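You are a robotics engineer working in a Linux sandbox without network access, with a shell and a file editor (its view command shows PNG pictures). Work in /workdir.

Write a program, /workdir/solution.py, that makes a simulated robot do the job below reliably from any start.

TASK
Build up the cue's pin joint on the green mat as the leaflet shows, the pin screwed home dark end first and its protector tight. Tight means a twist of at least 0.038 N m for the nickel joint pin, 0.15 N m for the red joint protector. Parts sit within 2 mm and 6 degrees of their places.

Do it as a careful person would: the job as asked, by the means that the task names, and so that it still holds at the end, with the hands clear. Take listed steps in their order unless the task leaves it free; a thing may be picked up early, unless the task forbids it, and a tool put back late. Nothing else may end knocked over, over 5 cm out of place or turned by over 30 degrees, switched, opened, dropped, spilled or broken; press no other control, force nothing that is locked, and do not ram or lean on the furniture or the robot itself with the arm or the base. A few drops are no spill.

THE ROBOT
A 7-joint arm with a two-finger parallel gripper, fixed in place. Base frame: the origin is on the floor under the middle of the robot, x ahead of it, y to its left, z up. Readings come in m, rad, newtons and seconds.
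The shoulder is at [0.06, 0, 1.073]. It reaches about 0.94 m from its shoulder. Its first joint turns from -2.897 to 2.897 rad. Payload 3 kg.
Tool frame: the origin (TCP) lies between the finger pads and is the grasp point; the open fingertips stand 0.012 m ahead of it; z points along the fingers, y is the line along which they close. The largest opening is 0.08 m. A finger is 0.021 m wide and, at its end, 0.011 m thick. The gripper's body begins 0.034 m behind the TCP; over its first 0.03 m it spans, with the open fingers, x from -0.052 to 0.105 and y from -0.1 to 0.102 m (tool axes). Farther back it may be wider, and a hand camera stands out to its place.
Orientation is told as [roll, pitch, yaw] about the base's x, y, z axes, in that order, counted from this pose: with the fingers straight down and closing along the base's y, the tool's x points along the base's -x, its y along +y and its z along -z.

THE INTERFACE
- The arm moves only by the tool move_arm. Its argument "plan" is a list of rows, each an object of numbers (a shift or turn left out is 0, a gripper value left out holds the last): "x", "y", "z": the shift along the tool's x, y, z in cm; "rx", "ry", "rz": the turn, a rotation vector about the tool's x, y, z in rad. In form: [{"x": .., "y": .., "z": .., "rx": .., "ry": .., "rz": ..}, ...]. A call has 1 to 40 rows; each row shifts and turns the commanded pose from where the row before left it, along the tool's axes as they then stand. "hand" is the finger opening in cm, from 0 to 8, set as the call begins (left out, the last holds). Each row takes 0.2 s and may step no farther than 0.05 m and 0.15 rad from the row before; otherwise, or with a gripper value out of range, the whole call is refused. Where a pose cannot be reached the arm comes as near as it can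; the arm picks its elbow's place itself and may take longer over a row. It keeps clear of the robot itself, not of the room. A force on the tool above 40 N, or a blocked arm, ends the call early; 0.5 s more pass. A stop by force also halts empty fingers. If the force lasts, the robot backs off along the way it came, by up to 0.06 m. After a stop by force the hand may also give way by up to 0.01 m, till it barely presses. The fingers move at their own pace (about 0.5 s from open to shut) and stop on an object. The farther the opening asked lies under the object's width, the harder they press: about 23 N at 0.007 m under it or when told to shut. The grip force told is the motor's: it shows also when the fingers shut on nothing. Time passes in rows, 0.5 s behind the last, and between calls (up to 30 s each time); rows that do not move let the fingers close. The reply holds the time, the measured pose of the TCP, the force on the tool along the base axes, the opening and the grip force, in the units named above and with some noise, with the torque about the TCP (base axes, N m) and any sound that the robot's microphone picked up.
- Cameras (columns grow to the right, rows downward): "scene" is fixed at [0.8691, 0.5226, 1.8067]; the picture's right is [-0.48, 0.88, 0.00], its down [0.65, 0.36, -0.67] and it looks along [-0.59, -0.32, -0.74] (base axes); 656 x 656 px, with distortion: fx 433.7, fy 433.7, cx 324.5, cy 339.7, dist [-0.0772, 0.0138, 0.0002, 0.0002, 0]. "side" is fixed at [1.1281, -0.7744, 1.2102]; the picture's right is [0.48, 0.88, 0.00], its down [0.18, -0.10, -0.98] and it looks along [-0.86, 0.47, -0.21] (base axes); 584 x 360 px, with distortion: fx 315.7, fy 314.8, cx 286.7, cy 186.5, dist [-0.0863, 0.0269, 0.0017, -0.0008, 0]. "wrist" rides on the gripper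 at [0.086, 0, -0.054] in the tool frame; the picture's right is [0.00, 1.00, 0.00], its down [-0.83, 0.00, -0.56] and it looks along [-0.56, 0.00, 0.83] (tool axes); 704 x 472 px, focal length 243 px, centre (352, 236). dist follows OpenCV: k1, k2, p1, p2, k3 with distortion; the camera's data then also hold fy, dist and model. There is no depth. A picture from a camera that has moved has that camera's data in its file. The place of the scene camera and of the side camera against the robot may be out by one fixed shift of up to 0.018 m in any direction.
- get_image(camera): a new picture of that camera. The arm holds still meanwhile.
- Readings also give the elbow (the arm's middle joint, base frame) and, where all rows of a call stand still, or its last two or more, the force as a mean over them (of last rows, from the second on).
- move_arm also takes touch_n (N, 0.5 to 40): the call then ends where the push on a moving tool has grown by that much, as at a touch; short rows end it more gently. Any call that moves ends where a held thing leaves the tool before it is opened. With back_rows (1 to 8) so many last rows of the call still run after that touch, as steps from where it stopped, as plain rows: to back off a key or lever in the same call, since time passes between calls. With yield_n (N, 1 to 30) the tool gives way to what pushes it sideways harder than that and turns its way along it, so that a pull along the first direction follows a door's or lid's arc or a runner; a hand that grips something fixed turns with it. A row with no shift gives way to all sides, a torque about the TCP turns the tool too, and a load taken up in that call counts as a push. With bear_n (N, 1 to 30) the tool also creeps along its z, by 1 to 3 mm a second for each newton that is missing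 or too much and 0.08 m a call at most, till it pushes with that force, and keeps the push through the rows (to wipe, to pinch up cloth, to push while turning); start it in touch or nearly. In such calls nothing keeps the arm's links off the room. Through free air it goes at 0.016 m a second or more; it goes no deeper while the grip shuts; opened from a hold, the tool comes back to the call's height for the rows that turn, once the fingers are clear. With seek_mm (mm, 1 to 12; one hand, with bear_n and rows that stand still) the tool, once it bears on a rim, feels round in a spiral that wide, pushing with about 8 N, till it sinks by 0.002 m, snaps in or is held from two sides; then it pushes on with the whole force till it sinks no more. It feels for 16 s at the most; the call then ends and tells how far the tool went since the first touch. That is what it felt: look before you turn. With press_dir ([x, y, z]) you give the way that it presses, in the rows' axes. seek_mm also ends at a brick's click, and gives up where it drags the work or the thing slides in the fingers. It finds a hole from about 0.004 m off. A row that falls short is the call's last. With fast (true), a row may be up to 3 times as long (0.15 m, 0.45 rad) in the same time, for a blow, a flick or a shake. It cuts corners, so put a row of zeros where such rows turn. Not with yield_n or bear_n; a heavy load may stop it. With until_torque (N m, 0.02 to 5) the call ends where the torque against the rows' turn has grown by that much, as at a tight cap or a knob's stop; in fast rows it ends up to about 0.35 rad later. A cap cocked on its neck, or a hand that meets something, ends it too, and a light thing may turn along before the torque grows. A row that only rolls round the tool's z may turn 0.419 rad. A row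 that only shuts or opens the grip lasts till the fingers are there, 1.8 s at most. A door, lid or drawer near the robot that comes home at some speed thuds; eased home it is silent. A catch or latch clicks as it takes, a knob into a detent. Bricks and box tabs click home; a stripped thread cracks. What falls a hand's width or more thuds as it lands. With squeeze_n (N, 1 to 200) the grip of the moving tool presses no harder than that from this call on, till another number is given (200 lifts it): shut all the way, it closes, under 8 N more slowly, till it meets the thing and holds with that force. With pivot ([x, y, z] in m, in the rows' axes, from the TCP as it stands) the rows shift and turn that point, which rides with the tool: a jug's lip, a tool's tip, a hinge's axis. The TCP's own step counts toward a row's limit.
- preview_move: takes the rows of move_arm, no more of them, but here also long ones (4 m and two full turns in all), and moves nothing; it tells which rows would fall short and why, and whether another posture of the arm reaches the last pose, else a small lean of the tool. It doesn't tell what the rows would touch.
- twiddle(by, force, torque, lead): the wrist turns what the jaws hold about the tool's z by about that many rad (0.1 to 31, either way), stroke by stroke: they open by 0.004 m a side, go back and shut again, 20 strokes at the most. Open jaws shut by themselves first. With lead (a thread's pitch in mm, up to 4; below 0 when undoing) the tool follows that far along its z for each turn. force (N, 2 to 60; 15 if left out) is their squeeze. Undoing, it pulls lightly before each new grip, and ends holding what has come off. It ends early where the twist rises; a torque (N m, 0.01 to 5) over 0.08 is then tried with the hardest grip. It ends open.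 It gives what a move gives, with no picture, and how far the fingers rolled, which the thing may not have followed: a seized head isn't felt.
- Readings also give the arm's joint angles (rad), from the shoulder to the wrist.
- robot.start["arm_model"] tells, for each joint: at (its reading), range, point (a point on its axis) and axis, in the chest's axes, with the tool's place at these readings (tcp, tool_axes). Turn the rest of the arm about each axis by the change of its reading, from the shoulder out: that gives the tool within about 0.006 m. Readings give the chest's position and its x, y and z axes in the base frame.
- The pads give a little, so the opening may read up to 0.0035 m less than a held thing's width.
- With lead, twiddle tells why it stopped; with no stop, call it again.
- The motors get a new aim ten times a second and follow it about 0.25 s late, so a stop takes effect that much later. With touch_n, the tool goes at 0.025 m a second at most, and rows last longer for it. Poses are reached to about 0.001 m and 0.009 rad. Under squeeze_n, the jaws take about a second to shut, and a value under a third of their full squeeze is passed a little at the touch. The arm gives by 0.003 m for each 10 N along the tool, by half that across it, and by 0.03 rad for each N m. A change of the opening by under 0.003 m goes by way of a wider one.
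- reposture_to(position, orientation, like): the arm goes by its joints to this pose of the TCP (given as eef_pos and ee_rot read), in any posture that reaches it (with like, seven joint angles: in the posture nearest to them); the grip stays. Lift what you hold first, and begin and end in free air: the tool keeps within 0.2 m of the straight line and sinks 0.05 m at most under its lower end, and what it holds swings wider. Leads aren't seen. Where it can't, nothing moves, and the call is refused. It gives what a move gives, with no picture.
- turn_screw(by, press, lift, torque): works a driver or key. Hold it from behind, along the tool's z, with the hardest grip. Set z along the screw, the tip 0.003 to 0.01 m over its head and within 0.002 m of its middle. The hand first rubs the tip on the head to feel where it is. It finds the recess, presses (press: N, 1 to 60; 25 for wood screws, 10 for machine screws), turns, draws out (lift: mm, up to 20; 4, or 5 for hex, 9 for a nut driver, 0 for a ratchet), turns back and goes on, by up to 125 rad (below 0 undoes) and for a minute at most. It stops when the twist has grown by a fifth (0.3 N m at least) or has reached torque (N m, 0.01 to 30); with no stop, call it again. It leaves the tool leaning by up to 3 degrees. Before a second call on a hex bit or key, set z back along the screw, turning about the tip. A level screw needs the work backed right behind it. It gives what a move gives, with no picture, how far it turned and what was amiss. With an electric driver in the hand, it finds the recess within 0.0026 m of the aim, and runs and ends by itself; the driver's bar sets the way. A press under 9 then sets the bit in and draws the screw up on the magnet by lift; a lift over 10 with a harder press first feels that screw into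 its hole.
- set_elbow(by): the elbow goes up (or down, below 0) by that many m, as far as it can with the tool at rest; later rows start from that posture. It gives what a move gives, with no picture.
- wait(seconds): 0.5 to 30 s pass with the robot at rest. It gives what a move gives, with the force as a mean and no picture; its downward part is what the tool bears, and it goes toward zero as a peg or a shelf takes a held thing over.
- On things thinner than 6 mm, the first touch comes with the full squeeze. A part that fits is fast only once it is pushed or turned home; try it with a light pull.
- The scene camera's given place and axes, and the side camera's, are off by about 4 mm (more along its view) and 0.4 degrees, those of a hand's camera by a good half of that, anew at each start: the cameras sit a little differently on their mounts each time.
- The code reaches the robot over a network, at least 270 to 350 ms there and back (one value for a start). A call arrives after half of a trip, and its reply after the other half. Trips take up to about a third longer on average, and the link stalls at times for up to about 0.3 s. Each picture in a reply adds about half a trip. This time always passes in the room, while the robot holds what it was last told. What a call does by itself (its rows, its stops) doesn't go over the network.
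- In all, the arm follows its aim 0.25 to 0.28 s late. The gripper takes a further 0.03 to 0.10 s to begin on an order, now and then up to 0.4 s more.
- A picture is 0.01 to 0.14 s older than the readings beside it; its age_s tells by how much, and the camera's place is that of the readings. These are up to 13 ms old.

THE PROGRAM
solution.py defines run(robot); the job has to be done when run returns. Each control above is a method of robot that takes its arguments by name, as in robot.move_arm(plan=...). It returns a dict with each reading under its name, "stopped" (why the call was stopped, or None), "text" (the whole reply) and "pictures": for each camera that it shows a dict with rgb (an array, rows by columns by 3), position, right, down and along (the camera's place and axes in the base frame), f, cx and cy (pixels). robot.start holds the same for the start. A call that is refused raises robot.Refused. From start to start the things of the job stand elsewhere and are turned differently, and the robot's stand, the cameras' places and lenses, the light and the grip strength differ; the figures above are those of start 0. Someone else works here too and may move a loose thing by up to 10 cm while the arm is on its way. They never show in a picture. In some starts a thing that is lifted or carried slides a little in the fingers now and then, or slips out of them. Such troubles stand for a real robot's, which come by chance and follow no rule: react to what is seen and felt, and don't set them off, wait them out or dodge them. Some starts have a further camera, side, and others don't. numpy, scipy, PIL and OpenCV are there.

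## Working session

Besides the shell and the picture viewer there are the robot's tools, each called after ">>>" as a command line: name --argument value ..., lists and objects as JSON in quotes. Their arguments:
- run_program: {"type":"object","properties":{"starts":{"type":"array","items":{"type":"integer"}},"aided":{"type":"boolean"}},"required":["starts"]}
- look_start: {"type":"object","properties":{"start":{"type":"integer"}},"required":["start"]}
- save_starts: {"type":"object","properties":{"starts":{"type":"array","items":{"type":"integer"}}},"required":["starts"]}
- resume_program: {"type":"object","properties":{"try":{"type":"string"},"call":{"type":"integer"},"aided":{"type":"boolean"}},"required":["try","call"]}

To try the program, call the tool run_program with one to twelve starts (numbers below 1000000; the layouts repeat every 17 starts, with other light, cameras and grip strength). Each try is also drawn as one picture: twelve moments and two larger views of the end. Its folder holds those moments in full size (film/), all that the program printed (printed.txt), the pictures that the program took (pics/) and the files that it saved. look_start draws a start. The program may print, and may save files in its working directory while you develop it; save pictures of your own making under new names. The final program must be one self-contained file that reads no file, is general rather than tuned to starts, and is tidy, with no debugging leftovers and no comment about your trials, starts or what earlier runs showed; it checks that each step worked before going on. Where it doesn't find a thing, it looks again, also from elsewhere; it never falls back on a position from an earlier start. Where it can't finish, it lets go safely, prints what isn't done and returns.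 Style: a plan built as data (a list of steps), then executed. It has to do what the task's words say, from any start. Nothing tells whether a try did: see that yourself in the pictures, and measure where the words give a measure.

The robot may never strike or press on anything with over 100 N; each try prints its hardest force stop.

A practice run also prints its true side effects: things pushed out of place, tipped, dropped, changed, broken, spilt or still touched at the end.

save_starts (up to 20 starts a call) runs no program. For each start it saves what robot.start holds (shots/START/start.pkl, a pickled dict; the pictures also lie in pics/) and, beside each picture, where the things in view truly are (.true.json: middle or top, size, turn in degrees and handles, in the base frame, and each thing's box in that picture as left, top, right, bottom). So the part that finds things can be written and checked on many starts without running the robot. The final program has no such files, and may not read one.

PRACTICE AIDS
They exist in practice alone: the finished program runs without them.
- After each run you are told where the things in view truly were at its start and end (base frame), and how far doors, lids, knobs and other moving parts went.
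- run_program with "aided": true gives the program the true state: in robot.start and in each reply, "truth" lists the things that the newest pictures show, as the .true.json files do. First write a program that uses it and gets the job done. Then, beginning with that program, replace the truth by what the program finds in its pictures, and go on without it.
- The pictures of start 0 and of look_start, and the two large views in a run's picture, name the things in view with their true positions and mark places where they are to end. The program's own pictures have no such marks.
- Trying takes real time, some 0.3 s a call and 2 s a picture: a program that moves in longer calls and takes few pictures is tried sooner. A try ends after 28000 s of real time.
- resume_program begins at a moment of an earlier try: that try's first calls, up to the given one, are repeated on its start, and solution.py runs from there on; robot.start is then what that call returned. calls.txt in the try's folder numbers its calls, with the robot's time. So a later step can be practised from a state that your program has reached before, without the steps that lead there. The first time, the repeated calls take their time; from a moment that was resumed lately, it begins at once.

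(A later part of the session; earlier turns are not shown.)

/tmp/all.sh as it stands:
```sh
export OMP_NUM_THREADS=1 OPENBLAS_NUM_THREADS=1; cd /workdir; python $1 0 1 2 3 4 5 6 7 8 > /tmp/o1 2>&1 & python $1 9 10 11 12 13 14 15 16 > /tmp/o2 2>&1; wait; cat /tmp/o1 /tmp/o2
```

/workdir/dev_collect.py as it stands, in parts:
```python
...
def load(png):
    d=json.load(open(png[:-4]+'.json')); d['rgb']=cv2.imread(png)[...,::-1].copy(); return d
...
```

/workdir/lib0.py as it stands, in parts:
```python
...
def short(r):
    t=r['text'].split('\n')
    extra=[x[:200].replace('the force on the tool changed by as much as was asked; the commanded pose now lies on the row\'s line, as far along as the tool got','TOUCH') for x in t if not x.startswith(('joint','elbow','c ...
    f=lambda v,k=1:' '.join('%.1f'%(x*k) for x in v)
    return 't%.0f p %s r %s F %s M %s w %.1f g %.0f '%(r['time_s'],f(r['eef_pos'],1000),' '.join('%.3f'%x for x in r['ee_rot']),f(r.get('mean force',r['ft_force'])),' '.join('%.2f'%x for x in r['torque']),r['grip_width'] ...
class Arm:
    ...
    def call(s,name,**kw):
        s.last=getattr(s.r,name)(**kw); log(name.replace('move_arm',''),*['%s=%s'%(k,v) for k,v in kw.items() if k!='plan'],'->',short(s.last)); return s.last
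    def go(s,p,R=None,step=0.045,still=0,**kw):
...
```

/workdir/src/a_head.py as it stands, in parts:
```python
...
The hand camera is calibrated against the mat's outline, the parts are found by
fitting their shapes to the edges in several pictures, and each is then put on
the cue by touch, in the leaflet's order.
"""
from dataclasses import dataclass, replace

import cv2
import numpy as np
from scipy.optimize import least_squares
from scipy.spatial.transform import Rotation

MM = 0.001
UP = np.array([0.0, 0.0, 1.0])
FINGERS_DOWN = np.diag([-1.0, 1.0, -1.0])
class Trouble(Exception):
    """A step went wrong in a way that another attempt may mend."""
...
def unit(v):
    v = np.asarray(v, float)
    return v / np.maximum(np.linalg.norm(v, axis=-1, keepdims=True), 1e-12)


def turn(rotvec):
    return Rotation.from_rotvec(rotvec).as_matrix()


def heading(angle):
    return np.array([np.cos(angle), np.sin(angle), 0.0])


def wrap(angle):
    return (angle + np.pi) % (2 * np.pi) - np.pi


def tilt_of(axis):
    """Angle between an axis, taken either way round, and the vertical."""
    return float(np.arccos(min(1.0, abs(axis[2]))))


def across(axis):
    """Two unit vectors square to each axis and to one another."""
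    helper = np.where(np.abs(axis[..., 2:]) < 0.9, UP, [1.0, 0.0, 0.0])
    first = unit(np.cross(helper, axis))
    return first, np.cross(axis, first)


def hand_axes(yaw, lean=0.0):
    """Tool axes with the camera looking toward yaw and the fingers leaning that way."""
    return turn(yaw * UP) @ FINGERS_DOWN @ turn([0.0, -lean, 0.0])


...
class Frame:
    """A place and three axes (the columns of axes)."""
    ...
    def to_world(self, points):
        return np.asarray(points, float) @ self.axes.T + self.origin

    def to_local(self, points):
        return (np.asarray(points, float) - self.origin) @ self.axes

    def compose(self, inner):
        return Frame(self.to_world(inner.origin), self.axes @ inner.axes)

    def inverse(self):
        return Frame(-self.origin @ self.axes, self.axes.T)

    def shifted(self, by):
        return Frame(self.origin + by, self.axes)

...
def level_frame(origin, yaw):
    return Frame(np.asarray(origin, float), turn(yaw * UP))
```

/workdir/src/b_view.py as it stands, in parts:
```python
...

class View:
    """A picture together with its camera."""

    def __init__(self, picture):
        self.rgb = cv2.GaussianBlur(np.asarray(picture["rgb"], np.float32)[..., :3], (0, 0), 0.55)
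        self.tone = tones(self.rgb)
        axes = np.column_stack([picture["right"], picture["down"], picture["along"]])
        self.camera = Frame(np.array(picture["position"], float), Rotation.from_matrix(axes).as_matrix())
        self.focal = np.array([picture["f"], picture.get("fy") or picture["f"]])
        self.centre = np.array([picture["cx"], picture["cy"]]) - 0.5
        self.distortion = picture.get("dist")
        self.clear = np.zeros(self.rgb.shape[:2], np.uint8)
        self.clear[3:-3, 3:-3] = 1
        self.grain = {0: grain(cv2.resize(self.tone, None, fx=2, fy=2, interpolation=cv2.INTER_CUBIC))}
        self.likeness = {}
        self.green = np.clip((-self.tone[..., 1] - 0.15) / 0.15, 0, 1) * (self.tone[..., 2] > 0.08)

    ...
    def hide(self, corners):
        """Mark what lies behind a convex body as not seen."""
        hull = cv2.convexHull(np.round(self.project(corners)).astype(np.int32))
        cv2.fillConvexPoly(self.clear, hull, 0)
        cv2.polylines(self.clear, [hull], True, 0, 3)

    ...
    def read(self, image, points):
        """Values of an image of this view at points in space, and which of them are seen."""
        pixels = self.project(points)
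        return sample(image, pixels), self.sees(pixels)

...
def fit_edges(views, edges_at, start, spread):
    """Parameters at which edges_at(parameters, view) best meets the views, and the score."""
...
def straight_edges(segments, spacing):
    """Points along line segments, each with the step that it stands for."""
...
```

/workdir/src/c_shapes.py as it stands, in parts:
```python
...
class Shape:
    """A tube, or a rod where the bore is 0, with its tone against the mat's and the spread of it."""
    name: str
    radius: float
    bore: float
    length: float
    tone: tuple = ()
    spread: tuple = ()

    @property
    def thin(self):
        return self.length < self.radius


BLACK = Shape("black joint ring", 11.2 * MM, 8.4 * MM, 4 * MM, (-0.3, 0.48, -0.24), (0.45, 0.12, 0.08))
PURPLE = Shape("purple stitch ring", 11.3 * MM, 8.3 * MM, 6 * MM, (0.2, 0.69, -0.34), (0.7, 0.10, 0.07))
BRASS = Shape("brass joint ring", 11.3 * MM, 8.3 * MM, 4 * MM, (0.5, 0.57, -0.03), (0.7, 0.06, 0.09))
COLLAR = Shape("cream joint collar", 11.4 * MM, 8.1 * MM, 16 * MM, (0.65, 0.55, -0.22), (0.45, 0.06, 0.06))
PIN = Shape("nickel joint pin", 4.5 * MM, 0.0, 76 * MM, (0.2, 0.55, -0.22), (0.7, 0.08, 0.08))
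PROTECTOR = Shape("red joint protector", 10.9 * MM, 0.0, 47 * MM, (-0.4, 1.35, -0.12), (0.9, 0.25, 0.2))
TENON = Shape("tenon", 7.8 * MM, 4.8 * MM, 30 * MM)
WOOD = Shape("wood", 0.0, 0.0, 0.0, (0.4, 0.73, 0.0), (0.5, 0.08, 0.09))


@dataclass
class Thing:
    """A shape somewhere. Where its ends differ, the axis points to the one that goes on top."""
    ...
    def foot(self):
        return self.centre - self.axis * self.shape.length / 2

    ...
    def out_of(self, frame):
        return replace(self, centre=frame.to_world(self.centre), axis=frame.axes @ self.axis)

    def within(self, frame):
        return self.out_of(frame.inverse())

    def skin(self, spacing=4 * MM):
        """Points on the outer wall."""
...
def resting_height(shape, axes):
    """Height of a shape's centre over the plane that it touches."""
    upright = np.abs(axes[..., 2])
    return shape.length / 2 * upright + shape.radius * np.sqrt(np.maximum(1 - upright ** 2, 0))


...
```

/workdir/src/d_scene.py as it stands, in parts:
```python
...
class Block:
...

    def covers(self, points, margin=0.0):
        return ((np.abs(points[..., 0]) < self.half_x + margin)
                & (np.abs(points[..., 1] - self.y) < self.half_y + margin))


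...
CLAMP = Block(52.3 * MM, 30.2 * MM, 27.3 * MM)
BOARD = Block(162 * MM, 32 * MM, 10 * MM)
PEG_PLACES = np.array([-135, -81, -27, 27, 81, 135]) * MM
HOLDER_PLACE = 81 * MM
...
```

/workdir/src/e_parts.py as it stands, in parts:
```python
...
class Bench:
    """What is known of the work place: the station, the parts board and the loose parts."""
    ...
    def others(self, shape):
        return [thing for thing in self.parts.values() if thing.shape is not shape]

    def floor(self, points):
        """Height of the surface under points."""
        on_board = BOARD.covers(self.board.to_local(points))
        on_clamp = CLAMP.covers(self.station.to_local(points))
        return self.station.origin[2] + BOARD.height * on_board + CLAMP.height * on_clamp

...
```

```bash
cd /workdir; cat > src/f_arm.py <<'EOF'
# --------------------------------------------------------------------------
# The arm, its hand and its camera
# --------------------------------------------------------------------------

SHOULDER = np.array([0.06, 0.0, 1.073])
TIP = 12 * MM
FULL_OPENING = 80 * MM
YAW_MIDDLE, YAW_PLAY = 0.78, 2.65


def hand_boxes(opening, closed):
    """Boxes (low and high corner) that hold the hand as it closes from one opening to another.

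    The first two are the fingertips.
    """
    inner, outer = closed / 2 / MM, opening / 2 / MM
    fingers = [((-10.5, inner, -8), (10.5, outer + 14, 12)), ((-10.5, inner, -20), (10.5, outer + 20, -8)),
               ((-10.5, inner, -34), (10.5, outer + 27, -20))]
    boxes = [np.sort(np.multiply(box, [1, side, 1]), 0) for box in fingers for side in (1, -1)]
    boxes += [((-23, -102, -100), (23, 102, -34)), ((-52, -17, -81), (0, 17, -45)),
              ((26, -14, -98), (80, 14, -62)), ((72, -14, -84), (107, 14, -49)), ((-55, -90, -250), (55, 55, -100))]
    return np.array(boxes, float) * MM


def box_corners(boxes):
    picks = np.array(list(np.ndindex(2, 2, 2)))
    return boxes[:, picks, np.arange(3)]


def pad_edges(opening):
    """Edges of the finger pads that the hand camera sees, in the tool frame."""
    half = opening / 2 / MM
    segments = np.array([[(8.7, 2, 9.1), (8.7, 11, 9.1)], [(-8.7, 2, -5.65), (-8.7, 8, -5.65)],
                         [(8.7, 9.27, -5), (8.7, 9.27, 8.5)], [(8.7, 14.14, -4), (8.7, 14.14, 8)],
                         [(8, 8.28, -5.65), (-8, 8.28, -5.65)]]) + (0, half, 0)
    return straight_edges(np.concatenate([segments, segments * [1, -1, 1]]) * MM, 1.5 * MM)


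def bearing_of(point):
    return float(np.arctan2(point[1] - SHOULDER[1], point[0] - SHOULDER[0]))


def wrist_yaw(pose):
    """A pose's yaw, counted so that a change between two of them stays in the wrist's range."""
    middle = bearing_of(pose.origin) + YAW_MIDDLE
    return middle + wrap(pose.yaw - middle)


def within_reach(pose):
    """Whether the arm's length and the wrist's range allow a pose."""
    ray = pose.to_world([0, 0, -0.21]) - SHOULDER
    along = ray @ pose.axes[:, 2]
    stretch = np.hypot(np.sqrt(ray @ ray - along ** 2) - 0.088, along)
    return stretch < 0.710 and abs(wrist_yaw(pose) - bearing_of(pose.origin) - YAW_MIDDLE) < YAW_PLAY


def poses_between(start, goal, step, angle=0.14):
    """Poses on the straight way from start (left out) to goal, at most a step and an angle apart."""
    yaws = wrist_yaw(start), wrist_yaw(goal)
    leans = [turn(-yaw * UP) @ pose.axes for yaw, pose in zip(yaws, (start, goal))]
    tipping, shift = rotation_between(*leans), goal.origin - start.origin
    swing = np.linalg.norm(tipping) + abs(yaws[1] - yaws[0])
    count = int(np.ceil(max(np.linalg.norm(shift) / step, swing / angle, 1)))
    return [Frame(start.origin + share * shift,
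                  turn(np.interp(share, (0, 1), yaws) * UP) @ leans[0] @ turn(share * tipping))
            for share in np.arange(1, count + 1) / count]


class Arm:
    """Moves the hand to poses in the base frame and takes calibrated pictures."""

    def __init__(self, robot):
        self.robot, self.reading = robot, robot.start
        self.aim = self.pose
        self.given_mounts, self.mount, self.roll = [], None, None

    @property
    def pose(self):
        axes = Rotation.from_euler("xyz", self.reading["ee_rot"]).as_matrix() @ FINGERS_DOWN
        return Frame(np.array(self.reading["eef_pos"], float), axes)

    @property
    def opening(self):
        return self.reading["grip_width"]

    def call(self, control, **arguments):
        """Use a control after which the arm's aim is where it stands; tells why it stopped, if it did."""
        self.reading = getattr(self.robot, control)(**arguments)
        self.aim = self.pose
        return self.reading["stopped"]

    def rows(self, goals, step, angle=0.14):
        """The rows that lead through goals, with a rest at each."""
        poses = [self.aim]
        for goal in goals:
            poses += poses_between(poses[-1], goal, step, angle) + [goal]
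        changes = [np.append(100 * a.to_local(b.origin), rotation_between(a.axes, b.axes))
                   for a, b in zip(poses, poses[1:])]
        return [dict(zip(("x", "y", "z", "rx", "ry", "rz"), change.tolist())) for change in changes]

    def can_reach(self, *goals):
        reply = self.robot.preview_move(plan=self.rows(goals, 0.3, 0.45))
        return "would fall short" not in reply

    def go(self, *goals, step=0.04, **options):
        """Move through poses in free air."""
        rows = self.rows(goals, step)
        for first in range(0, len(rows), 40):
            stopped = self.call("move_arm", plan=rows[first:first + 40], **options)
            if stopped:
                raise Trouble(f"a move was stopped ({stopped})")
        self.arrive(goals[-1])

    def arrive(self, goal):
        """Take a goal as the aim, drawn toward the readings so that their noise averages out."""
        miss, twist = self.pose.origin - goal.origin, rotation_between(goal.axes, self.pose.axes)
        if np.linalg.norm(miss) > 8 * MM or np.linalg.norm(twist) > 0.05:
            raise Trouble("the hand did not get to its goal")
        self.aim = Frame(goal.origin + miss * [0.3, 0.3, 0.2], goal.axes @ turn(0.3 * twist))

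    def feel_toward(self, goal, force, step):
        """Move straight toward a pose until a touch; tells whether there was one."""
        start, way = self.aim, unit(goal.origin - self.aim.origin)
        rows = self.rows([goal], max(step, np.linalg.norm(goal.origin - start.origin) / 38))
        if not self.call("move_arm", plan=rows, touch_n=force):
            self.arrive(goal)
            return False
        self.aim = start.shifted(way * (way @ (self.pose.origin - start.origin)))
        return True

    def press(self, force, rows, **options):
        """Bear down on the spot with a force."""
        down = (-UP @ self.aim.axes).tolist()
        return self.call("move_arm", plan=[{}] * rows, bear_n=force, press_dir=down, **options)

    def set_fingers(self, opening):
        aim = self.aim
        if not self.call("move_arm", plan=[{}] * 3, hand=100 * opening):
            self.aim = aim

    def shoot(self):
        """A picture of the hand camera, as given."""
        picture = self.robot.get_image(camera="wrist")["pictures"]["wrist"]
        self.given_mounts.append(self.pose.inverse().compose(camera_of(picture)))
        return picture

    def given_mount(self):
        return Frame(np.mean([mount.origin for mount in self.given_mounts], 0),
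                     Rotation.from_matrix([mount.axes for mount in self.given_mounts]).mean().as_matrix())

    def calibrate(self, pictures):
        """Find the camera's true place on the hand from the open fingers in its pictures."""
        given = self.given_mount()
        views = [View(picture, given) for picture in pictures]
        points, steps = pad_edges(self.opening)

        def edges_at(changes, _):
            rolls = turn(changes[:, 3:] * given.axes[:, 2])
            return (points - given.origin - changes[:, None, :3]) @ rolls + given.origin, steps @ rolls

        change, _ = fit_edges(views, edges_at, np.zeros(4), np.array([2.5, 2.5, 2.5, 4]) * MM)
        self.roll = turn([0, 0, change[3]])
        self.mount = Frame(given.origin + change[:3], given.axes @ self.roll)

    def look(self):
        """A view from the hand camera with the hand masked, and the hand's pose in it."""
        picture = self.shoot()
        given = camera_of(picture)
        told = given.compose(self.given_mount().inverse())
        hand = Frame((told.origin + self.pose.origin) / 2, given.axes @ self.roll @ self.mount.axes.T)
        view = View(picture, hand.compose(self.mount))
        for corners in box_corners(hand_boxes(self.opening, self.opening)[:7]):
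            view.hide(hand.to_world(corners))
        return view, hand
EOF
cat > src/g_grasp.py <<'EOF'
# --------------------------------------------------------------------------
# Choosing hand poses
# --------------------------------------------------------------------------

AMPLE_ROOM = 5 * MM


@dataclass
class Grasp:
    """A hand pose about a part. Where low is set, the fingertips all but touch what the part rests on."""
    pose: Frame
    opening: float
    low: bool = False
    cost: float = 0.0


class Room:
    """The space about a place on the bench that the hand may use."""

    def __init__(self, bench, things, place):
        self.station = bench.station
        pegs = [Thing(HOLDER if x == HOLDER_PLACE else PEG, np.array([x, 0, 0]), UP).out_of(bench.board)
                for x in PEG_PLACES]
        points = np.concatenate([bench.board.to_world(BOARD.top_points(4 * MM)),
                                 bench.station.to_world(CLAMP.top_points(4 * MM))]
                                + [thing.skin() for thing in pegs + things])
        self.points = points[np.linalg.norm((points - place)[:, :2], axis=1) < 0.2]
        x, y, _ = self.station.to_local(place)
        self.half_width, self.leaflet_foot = max(0.22, abs(x) + 0.03), max(0.035, y + 0.025)

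    def clearance(self, pose, opening, closed):
        """The least gap between the hand and what stands about, the fingertips' support left out."""
        boxes = hand_boxes(opening, closed)
        x, y, height = np.moveaxis(self.station.to_local(pose.to_world(box_corners(boxes))), -1, 0)
        aside = np.abs(x) - self.half_width
        gaps = [np.min(self.leaflet_foot + 0.7 * height - y), np.min(np.maximum(-aside, height - 0.03)),
                np.min(np.maximum(0.075 - aside, height - 0.17)), height[2:].min() - 2 * MM]
        if min(gaps) < 0:
            return min(gaps)
        local = pose.to_local(self.points)[:, None]
        apart = np.maximum(boxes[:, 0] - local, local - boxes[:, 1]).max(-1)
        support = (local[:, 0, 2] > TIP - 2 * MM) | (self.points[:, 2] < self.station.origin[2] + height.min() + 2 * MM)
        apart[support, :2] = AMPLE_ROOM
        return min(*gaps, apart.min(), AMPLE_ROOM)

    def best(self, grasps, closed, reachable):
        """The grasp with most room for its cost, of those that the arm reaches."""
        rated = []
        for grasp in sorted(grasps, key=lambda grasp: grasp.cost):
            if sum(worth > AMPLE_ROOM - grasp.cost for worth, _ in rated) > 5:
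                break
            if within_reach(grasp.pose):
                room = self.clearance(grasp.pose, grasp.opening, closed)
                rated += [(room - grasp.cost, grasp)] * bool(room > -1 * MM)
        for _, grasp in sorted(rated, key=lambda pair: -pair[0])[:40]:
            if reachable(grasp.pose):
                return grasp
        raise Trouble("the hand has no room there")


def awkwardness(pose):
    """A small cost for turning the wrist far from where the camera faces outward."""
    return 0.25 * MM * abs(wrap(pose.yaw - bearing_of(pose.origin) - 0.3))


def grasps_for(thing):
    """Ways to hold a thing across its width, with the fingers pointing toward its foot."""
    shape = thing.shape
    level = across(thing.axis)[0] if tilt_of(thing.axis) > 0.01 else np.array([0.0, 1.0, 0.0])
    if thing.lying:
        normal, spins, shifts = UP, (0, np.pi), (0,)
        pitches = {0.8: 0.0, 0.95: 1.5, -1.15: 3.0, 1.1: 3.0}
        axes = [thing.axis] if shape in SCREWED else [thing.axis, -thing.axis]
    else:
        normal, spins, shifts = thing.axis, np.arange(24) * np.pi / 12, (0, 2.5, -2.5, 5, -5)
        pitches = {0.0: 0.0} if shape.thin else {0.0: 0.0, 0.35: 5.0, -0.35: 5.0}
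        axes = [thing.axis]
    depth = resting_height(shape, thing.axis) if thing.lying else shape.length / 2
    tips = np.array([(x, y, TIP) for x in (-10.5 * MM, 10.5 * MM) for y in (-0.025, 0.025)])
    for axis, spin, (pitch, cost), shift in product(axes, spins, pitches.items(), shifts):
        closing = turn(spin * axis) @ level
        hand = np.column_stack([np.cross(closing, -axis), closing, -axis]) @ turn([0, -pitch, 0])
        origin = thing.centre + axis * max(0.0, shape.length / 2 - 26 * MM) * 2.2 - hand @ [shift * MM, 0, 2 * MM]
        sunk = 0.5 * MM - np.min((origin + tips @ hand.T - thing.centre) @ normal + depth)
        pose = Frame(origin + normal * max(sunk, 0.0), hand)
        if sunk > 0 and abs(closing[2]) > 0.02 and shape.thin:
            continue
        for play, tight in ((14 * MM, 0.0), (7 * MM, 1.2)):
            yield Grasp(pose, 2 * shape.radius + play, sunk > 0,
                        (cost + tight + 0.5 * abs(shift) + 10 * abs(closing[2])) * MM + awkwardness(pose))


def upright_pose(held, yaw, foot):
    """The hand pose, turned to a yaw, in which a held thing stands upright with its foot at a point."""
    axes = hand_axes(yaw, np.arctan2(-held.axis[0], -held.axis[2]))
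    return Frame(foot - axes @ held.foot, axes)
EOF
python - <<'EOF'
p='/workdir/src/a_head.py'; t=open(p).read()
t=t.replace("from scipy.optimize import least_squares\n","").replace("from dataclasses import dataclass, replace\n","from dataclasses import dataclass, replace\nfrom itertools import product\n")
t=t.replace('''def heading(''','''def rotation_between(axes, other):
    """The rotation vector, in the first axes, that turns them into the other."""
    return Rotation.from_matrix(axes.T @ other).as_rotvec()


def heading(''')
t=t.replace('''    @property
    def yaw(''','''    def at_height(self, height):
        return Frame(np.append(self.origin[:2], height), self.axes)

    @property
    def yaw(''')
open(p,'w').write(t)
p='/workdir/src/b_view.py'; t=open(p).read()
t=t.replace('''class View:
    """A picture together with its camera."""

    def __init__(self, picture):''','''def camera_of(picture):
    axes = np.column_stack([picture["right"], picture["down"], picture["along"]])
    return Frame(np.array(picture["position"], float), Rotation.from_matrix(axes).as_matrix())


class View:
    """A picture together with its camera."""

    def __init__(self, picture, camera=None):''').replace('''        axes = np.column_stack([picture["right"], picture["down"], picture["along"]])
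        self.camera = Frame(np.array(picture["position"], float), Rotation.from_matrix(axes).as_matrix())
''','''        self.camera = camera or camera_of(picture)
''')
open(p,'w').write(t)
p='/workdir/src/c_shapes.py'; t=open(p).read()
t=t.replace('''WOOD = ''','''CUE = Shape("cue", 11.4 * MM, 0.0, 82 * MM)
PEG = Shape("peg", 10 * MM, 0.0, 2 * 21 * MM)
HOLDER = Shape("pin holder", 10 * MM, 0.0, 2 * 30 * MM)
WOOD = ''').replace('''(0.5, 0.08, 0.09))
''','''(0.5, 0.08, 0.09))
SCREWED = PIN, PROTECTOR
''')
open(p,'w').write(t)
p='/workdir/src/d_scene.py'; t=open(p).read()
t=t.replace('''    def covers(''','''    def top_points(self, spacing):
        x, y = np.meshgrid(*[np.linspace(-half, half, int(2 * half / spacing) + 2) for half in (self.half_x, self.half_y)])
        return np.column_stack([x.ravel(), y.ravel() + self.y, np.full(x.size, self.height)])

    def covers(''')
open(p,'w').write(t)
EOF
cat > /tmp/gr.py <<'EOF'
exec(open('/workdir/dev.py').read())
ST=pickle.load(open('stations.pkl','rb'))
SH=dict(black=BLACK,purple=PURPLE,brass=BRASS,cream=COLLAR,nickel=PIN,red=PROTECTOR)
F={**pickle.load(open('/tmp/found0.pkl','rb')),**pickle.load(open('/tmp/found9.pkl','rb'))}
for s in map(int,sys.argv[1:]):
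    o,yw,bo,by,tone=ST[s]; B=Bench(level_frame(o,yw),level_frame(bo,by)); t0=time.time()
    for k,sh in SH.items(): B.parts[sh]=Thing(sh,*F[s,k])
    if s==4: B.parts[BRASS]=Thing(BRASS,B.station.to_world([.006,-.085,.012]),UP)
    if s==0: B.parts[PROTECTOR].axis*=np.sign(-B.parts[PROTECTOR].axis[1])
    cue=Thing(CUE,o+UP*.041,UP); line=''
    for k,sh in SH.items():
        t=B.parts.pop(sh); R=Room(B,B.others(sh)+[cue],t.centre)
        try: g=R.best(grasps_for(t),2*sh.radius-2*MM,lambda p:True)
        except Trouble: line+=' | %s NONE'%k; continue
        h=t.within(g.pose)
        line+=' | %s c%.1f y%.1f l%.0f w%.0f x%.0f z%.0f'%(k[:3],R.clearance(g.pose,g.opening,2*sh.radius-2*MM)*1000,wrist_yaw(g.pose)-yw-np.pi/2,np.degrees(np.arcsin(-g.pose.axes[2,0])),g.opening*1000,h.centre[0]*1000,h.centre[2]*1000)
    print(s,line,'%.0fs'%(time.time()-t0),flush=True)
EOF
bash /tmp/all.sh /tmp/gr.py | sed 's/ l-\?0//g; s/ w37//g; s/ x-\?0//g; s/ c5.0//g'
```

```text
0  | bla y-0.0 w36 z11 | pur y-0.0 z10 | bra y0.8 z11 | cre c4.8 y-0.2 l-28 x-5 z5 | nic y-0.3 w23 z28 | red y-0.0 l24 w36 x1 z5 1s
1  | bla c1.6 y0.0 w36 x3 z11 | pur y-0.3 z10 | bra y-0.2 l-27 z11 | cre c4.6 y0.0 x-5 z5 | nic y-0.5 w23 z28 | red y0.0 w36 z2 1s
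2  | bla c0.2 y0.3 w36 z11 | pur c4.0 y0.8 z10 | bra c4.2 y0.0 z11 | cre y-0.3 z5 | nic y-0.3 w23 z28 | red y0.0 w36 z2 2s
3  | bla y-0.0 l27 w36 z11 | pur y-0.3 z10 | bra c2.8 y-0.8 w30 z11 | cre c4.9 y-0.0 l-5 x-3 z4 | nic y-0.3 w23 z28 | red y-0.3 w36 z2 2s
4  | bla y0.3 w36 z11 | purple NONE | bra c3.1 y1.0 x-3 z11 | cream NONE | nic y-0.3 w23 z28 | red y-0.3 w36 z2 1s
5  | bla c4.6 y1.6 w36 x3 z11 | pur y0.0 z10 | bra y-0.3 z11 | cre y0.0 z5 | nic y-0.3 w23 z28 | red y-0.3 l20 w36 z2 1s
6  | bla y-0.0 w36 z11 | pur y0.3 z10 | bra y-1.3 z11 | cre y-0.0 z5 | nic y-0.3 w23 z28 | red y-0.3 w36 x-2 z2 0s
7  | black NONE | pur y-0.3 z10 | bra y0.0 z11 | cre y-0.3 z5 | nic y-0.3 w23 z28 | red y0.0 w36 z2 0s
8  | bla c2.5 y-0.0 w36 z11 | pur y-0.3 z10 | bra y-0.0 z11 | cre y-0.3 z5 | nic y-0.3 w23 z28 | red y-0.5 l20 w36 z2 1s
9  | bla y0.3 w36 z11 | pur y-0.0 z10 | bra y0.3 z11 | cre y-0.3 z5 | nic y-0.3 w23 z28 | red y-0.0 w36 z2 0s
10  | bla c1.5 y-0.3 w36 x-3 z11 | pur y-0.3 z10 | bra y-0.5 z11 | cre y-0.3 z5 | nic y-0.5 w23 z28 | red y-0.5 w36 z2 1s
11  | bla y0.3 w36 z11 | pur y0.3 z10 | bra y-0.0 z11 | cre y-0.0 z5 | nic y-0.0 w23 z28 | red y0.5 w36 z2 0s
12  | bla y-0.5 w36 z11 | pur y-1.0 z10 | bra y-0.3 z11 | cre y-0.0 z5 | nic y-0.3 w23 z28 | red y-0.3 w36 z2 0s
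13  | bla y-0.8 w36 z11 | pur y-1.0 z10 | bra c3.9 y1.0 z11 | cre y-0.5 z5 | nic y-0.3 w23 z28 | red y-0.0 w36 z2 1s
14  | bla c4.6 y-0.8 w36 z11 | pur y-0.3 z10 | brass NONE | cre y0.3 z5 | nic y0.0 w23 z28 | red y-0.3 w36 z2 0s
15  | bla y-0.3 w36 z11 | purple NONE | bra y1.6 x5 z11 | cre c4.8 y-0.1 l-27 z5 | nic y-0.3 w23 z28 | red y0.3 w36 z2 1s
16  | bla y-1.3 w36 z11 | pur y-0.0 z10 | bra y-0.0 x-5 z11 | cre y-0.8 z5 | nic y-0.3 w23 z28 | red y-0.0 w36 z2 1s
```

```bash
cd /workdir; python - <<'EOF'
p='/workdir/src/g_grasp.py'; t=open(p).read()
a=t.index('def grasps_for'); b=t.index('def upright_pose')
t=t[:a]+'''def hand_directions(thing):
    """Hand axes that close across a thing and point toward its foot, each with its pitch and cost."""
    level = across(thing.axis)[0] if tilt_of(thing.axis) > 0.01 else np.array([0.0, 1.0, 0.0])
    axes, spins, pitches = [thing.axis], np.arange(24) * np.pi / 12, {0.0: 0.0}
    if thing.lying:
        axes += [-thing.axis] * (thing.shape not in SCREWED)
        spins, pitches = (0, np.pi), {0.8: 0.0, 0.95: 1.0, 1.1: 2.5, 1.25: 4.0, -1.15: 3.0}
    elif not thing.shape.thin:
        pitches.update({0.35: 4.0, -0.35: 4.0})
    elif tilt_of(thing.axis) > 0.3:
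        spins, pitches = (0, np.pi), {pitch: 5 * abs(pitch) for pitch in np.arange(-4, 5) * 0.1}
    for axis, spin, (pitch, cost) in product(axes, spins, pitches.items()):
        closing = turn(spin * axis) @ level
        hand = np.column_stack([np.cross(closing, -axis), closing, -axis]) @ turn([0, -pitch, 0])
        yield axis, hand, (cost + 10 * abs(closing[2])) * MM


def grasps_for(thing, bench):
    """Ways to hold a thing, each as deep as the bench and the board let the fingertips go."""
    shape = thing.shape
    for (axis, hand, cost), (play, tight) in product(hand_directions(thing), ((14 * MM, 0.0), (7 * MM, 1.2 * MM))):
        opening = 2 * shape.radius + play
        tips = np.array([(x, side * y, TIP) for x in np.linspace(-10.5, 10.5, 15) * MM for side in (-1, 1)
                         for y in (shape.radius, opening / 2 + 12 * MM)]) @ hand.T
        spot = thing.centre + axis * (26 * MM if shape is PIN else 0.0)
        for shift in np.arange(-4, 5) * 2 * MM:
            origin = spot - hand @ [0, 0, 2 * MM] - shift * unit(hand[:, 0] * [1, 1, 0])
            sunk = np.max(bench.floor(origin + tips) - (origin + tips)[:, 2]) + 0.5 * MM
            pose = Frame(origin + UP * max(sunk, 0.0), hand)
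            aside, _, ahead = pose.to_local(spot)
            if abs(aside) < 7.5 * MM and ahead < 11.2 * MM:
                shallow = 1.5 * max(0.0, ahead - 9.5 * MM) + 0.2 * max(0.0, ahead - 5 * MM)
                yield Grasp(pose, opening, sunk > 0, cost + tight + 0.5 * abs(aside) + shallow + awkwardness(pose))


'''+t[b:]
open(p,'w').write(t)
p='/workdir/src/f_arm.py'; t=open(p).read()
t=t.replace("0.78, 2.65","0.78, 2.85")
open(p,'w').write(t)
p='/tmp/gr.py'; t=open(p).read()
t=t.replace("grasps_for(t)","grasps_for(t,B)").replace("h.centre[2]*1000)","h.centre[2]*1000)+' p%.0f'%np.degrees(np.arcsin(-h.axis[0]))")
open(p,'w').write(t)
EOF
bash /tmp/all.sh /tmp/gr.py | sed 's/ l-\?0//g; s/ w3[67]//g; s/ x-\?0//g; s/ c5.0//g; s/ p-\?0//g; s/ z1[01]//g; s/| nic[^|]*//' | sed -n '1,5p;8p;15,16p'
```

```text
0  | bla y-0.0 | pur y-0.0 z9 | bra y0.8 | cre y-0.2 l-28 x-6 z5 | red y-0.0 l24 x-1 z6 p-66 1s
1  | bla c2.5 y-0.3 x4 | pur y-0.3 | bra y-0.2 l-27 x1 z9 | cre y0.0 x-6 z4 | red y0.0 z2 1s
2  | bla c1.6 y0.3 x2 | pur c4.0 y0.8 z9 | bra c4.2 y0.0 | cre y-0.3 z4 | red y0.0 z2 1s
3  | bla y-0.0 l27 | pur y-0.3 z9 | bra y-0.5 x-6 | cre y-0.0 l-5 x-3 z8 | red y-0.3 z2 1s
4  | bla y0.3 | pur y1.4 l-39 x1 z7 p6 | bra c3.0 y1.0 x-2 | cre y3.2 l-18 x-1 z4 p-72 | red y-0.3 z2 2s
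7  | bla c4.4 y0.0 l-24 x-4 p6 | pur y-0.3 z9 | bra y0.0 | cre y-0.3 z4 | red y0.0 z2 1s
14  | bla c4.6 y-0.8 | pur y-0.3 | bra y3.2 l-45 x-2 z9 | cre y0.3 z4 | red y-0.3 z2 1s
15  | bla y-0.3 | pur y-0.0 l-20 x4 z8 p11 | bra y1.6 x4 | cre c4.9 y-0.1 l-27 x-1 z4 | red y0.3 z2 1s
```

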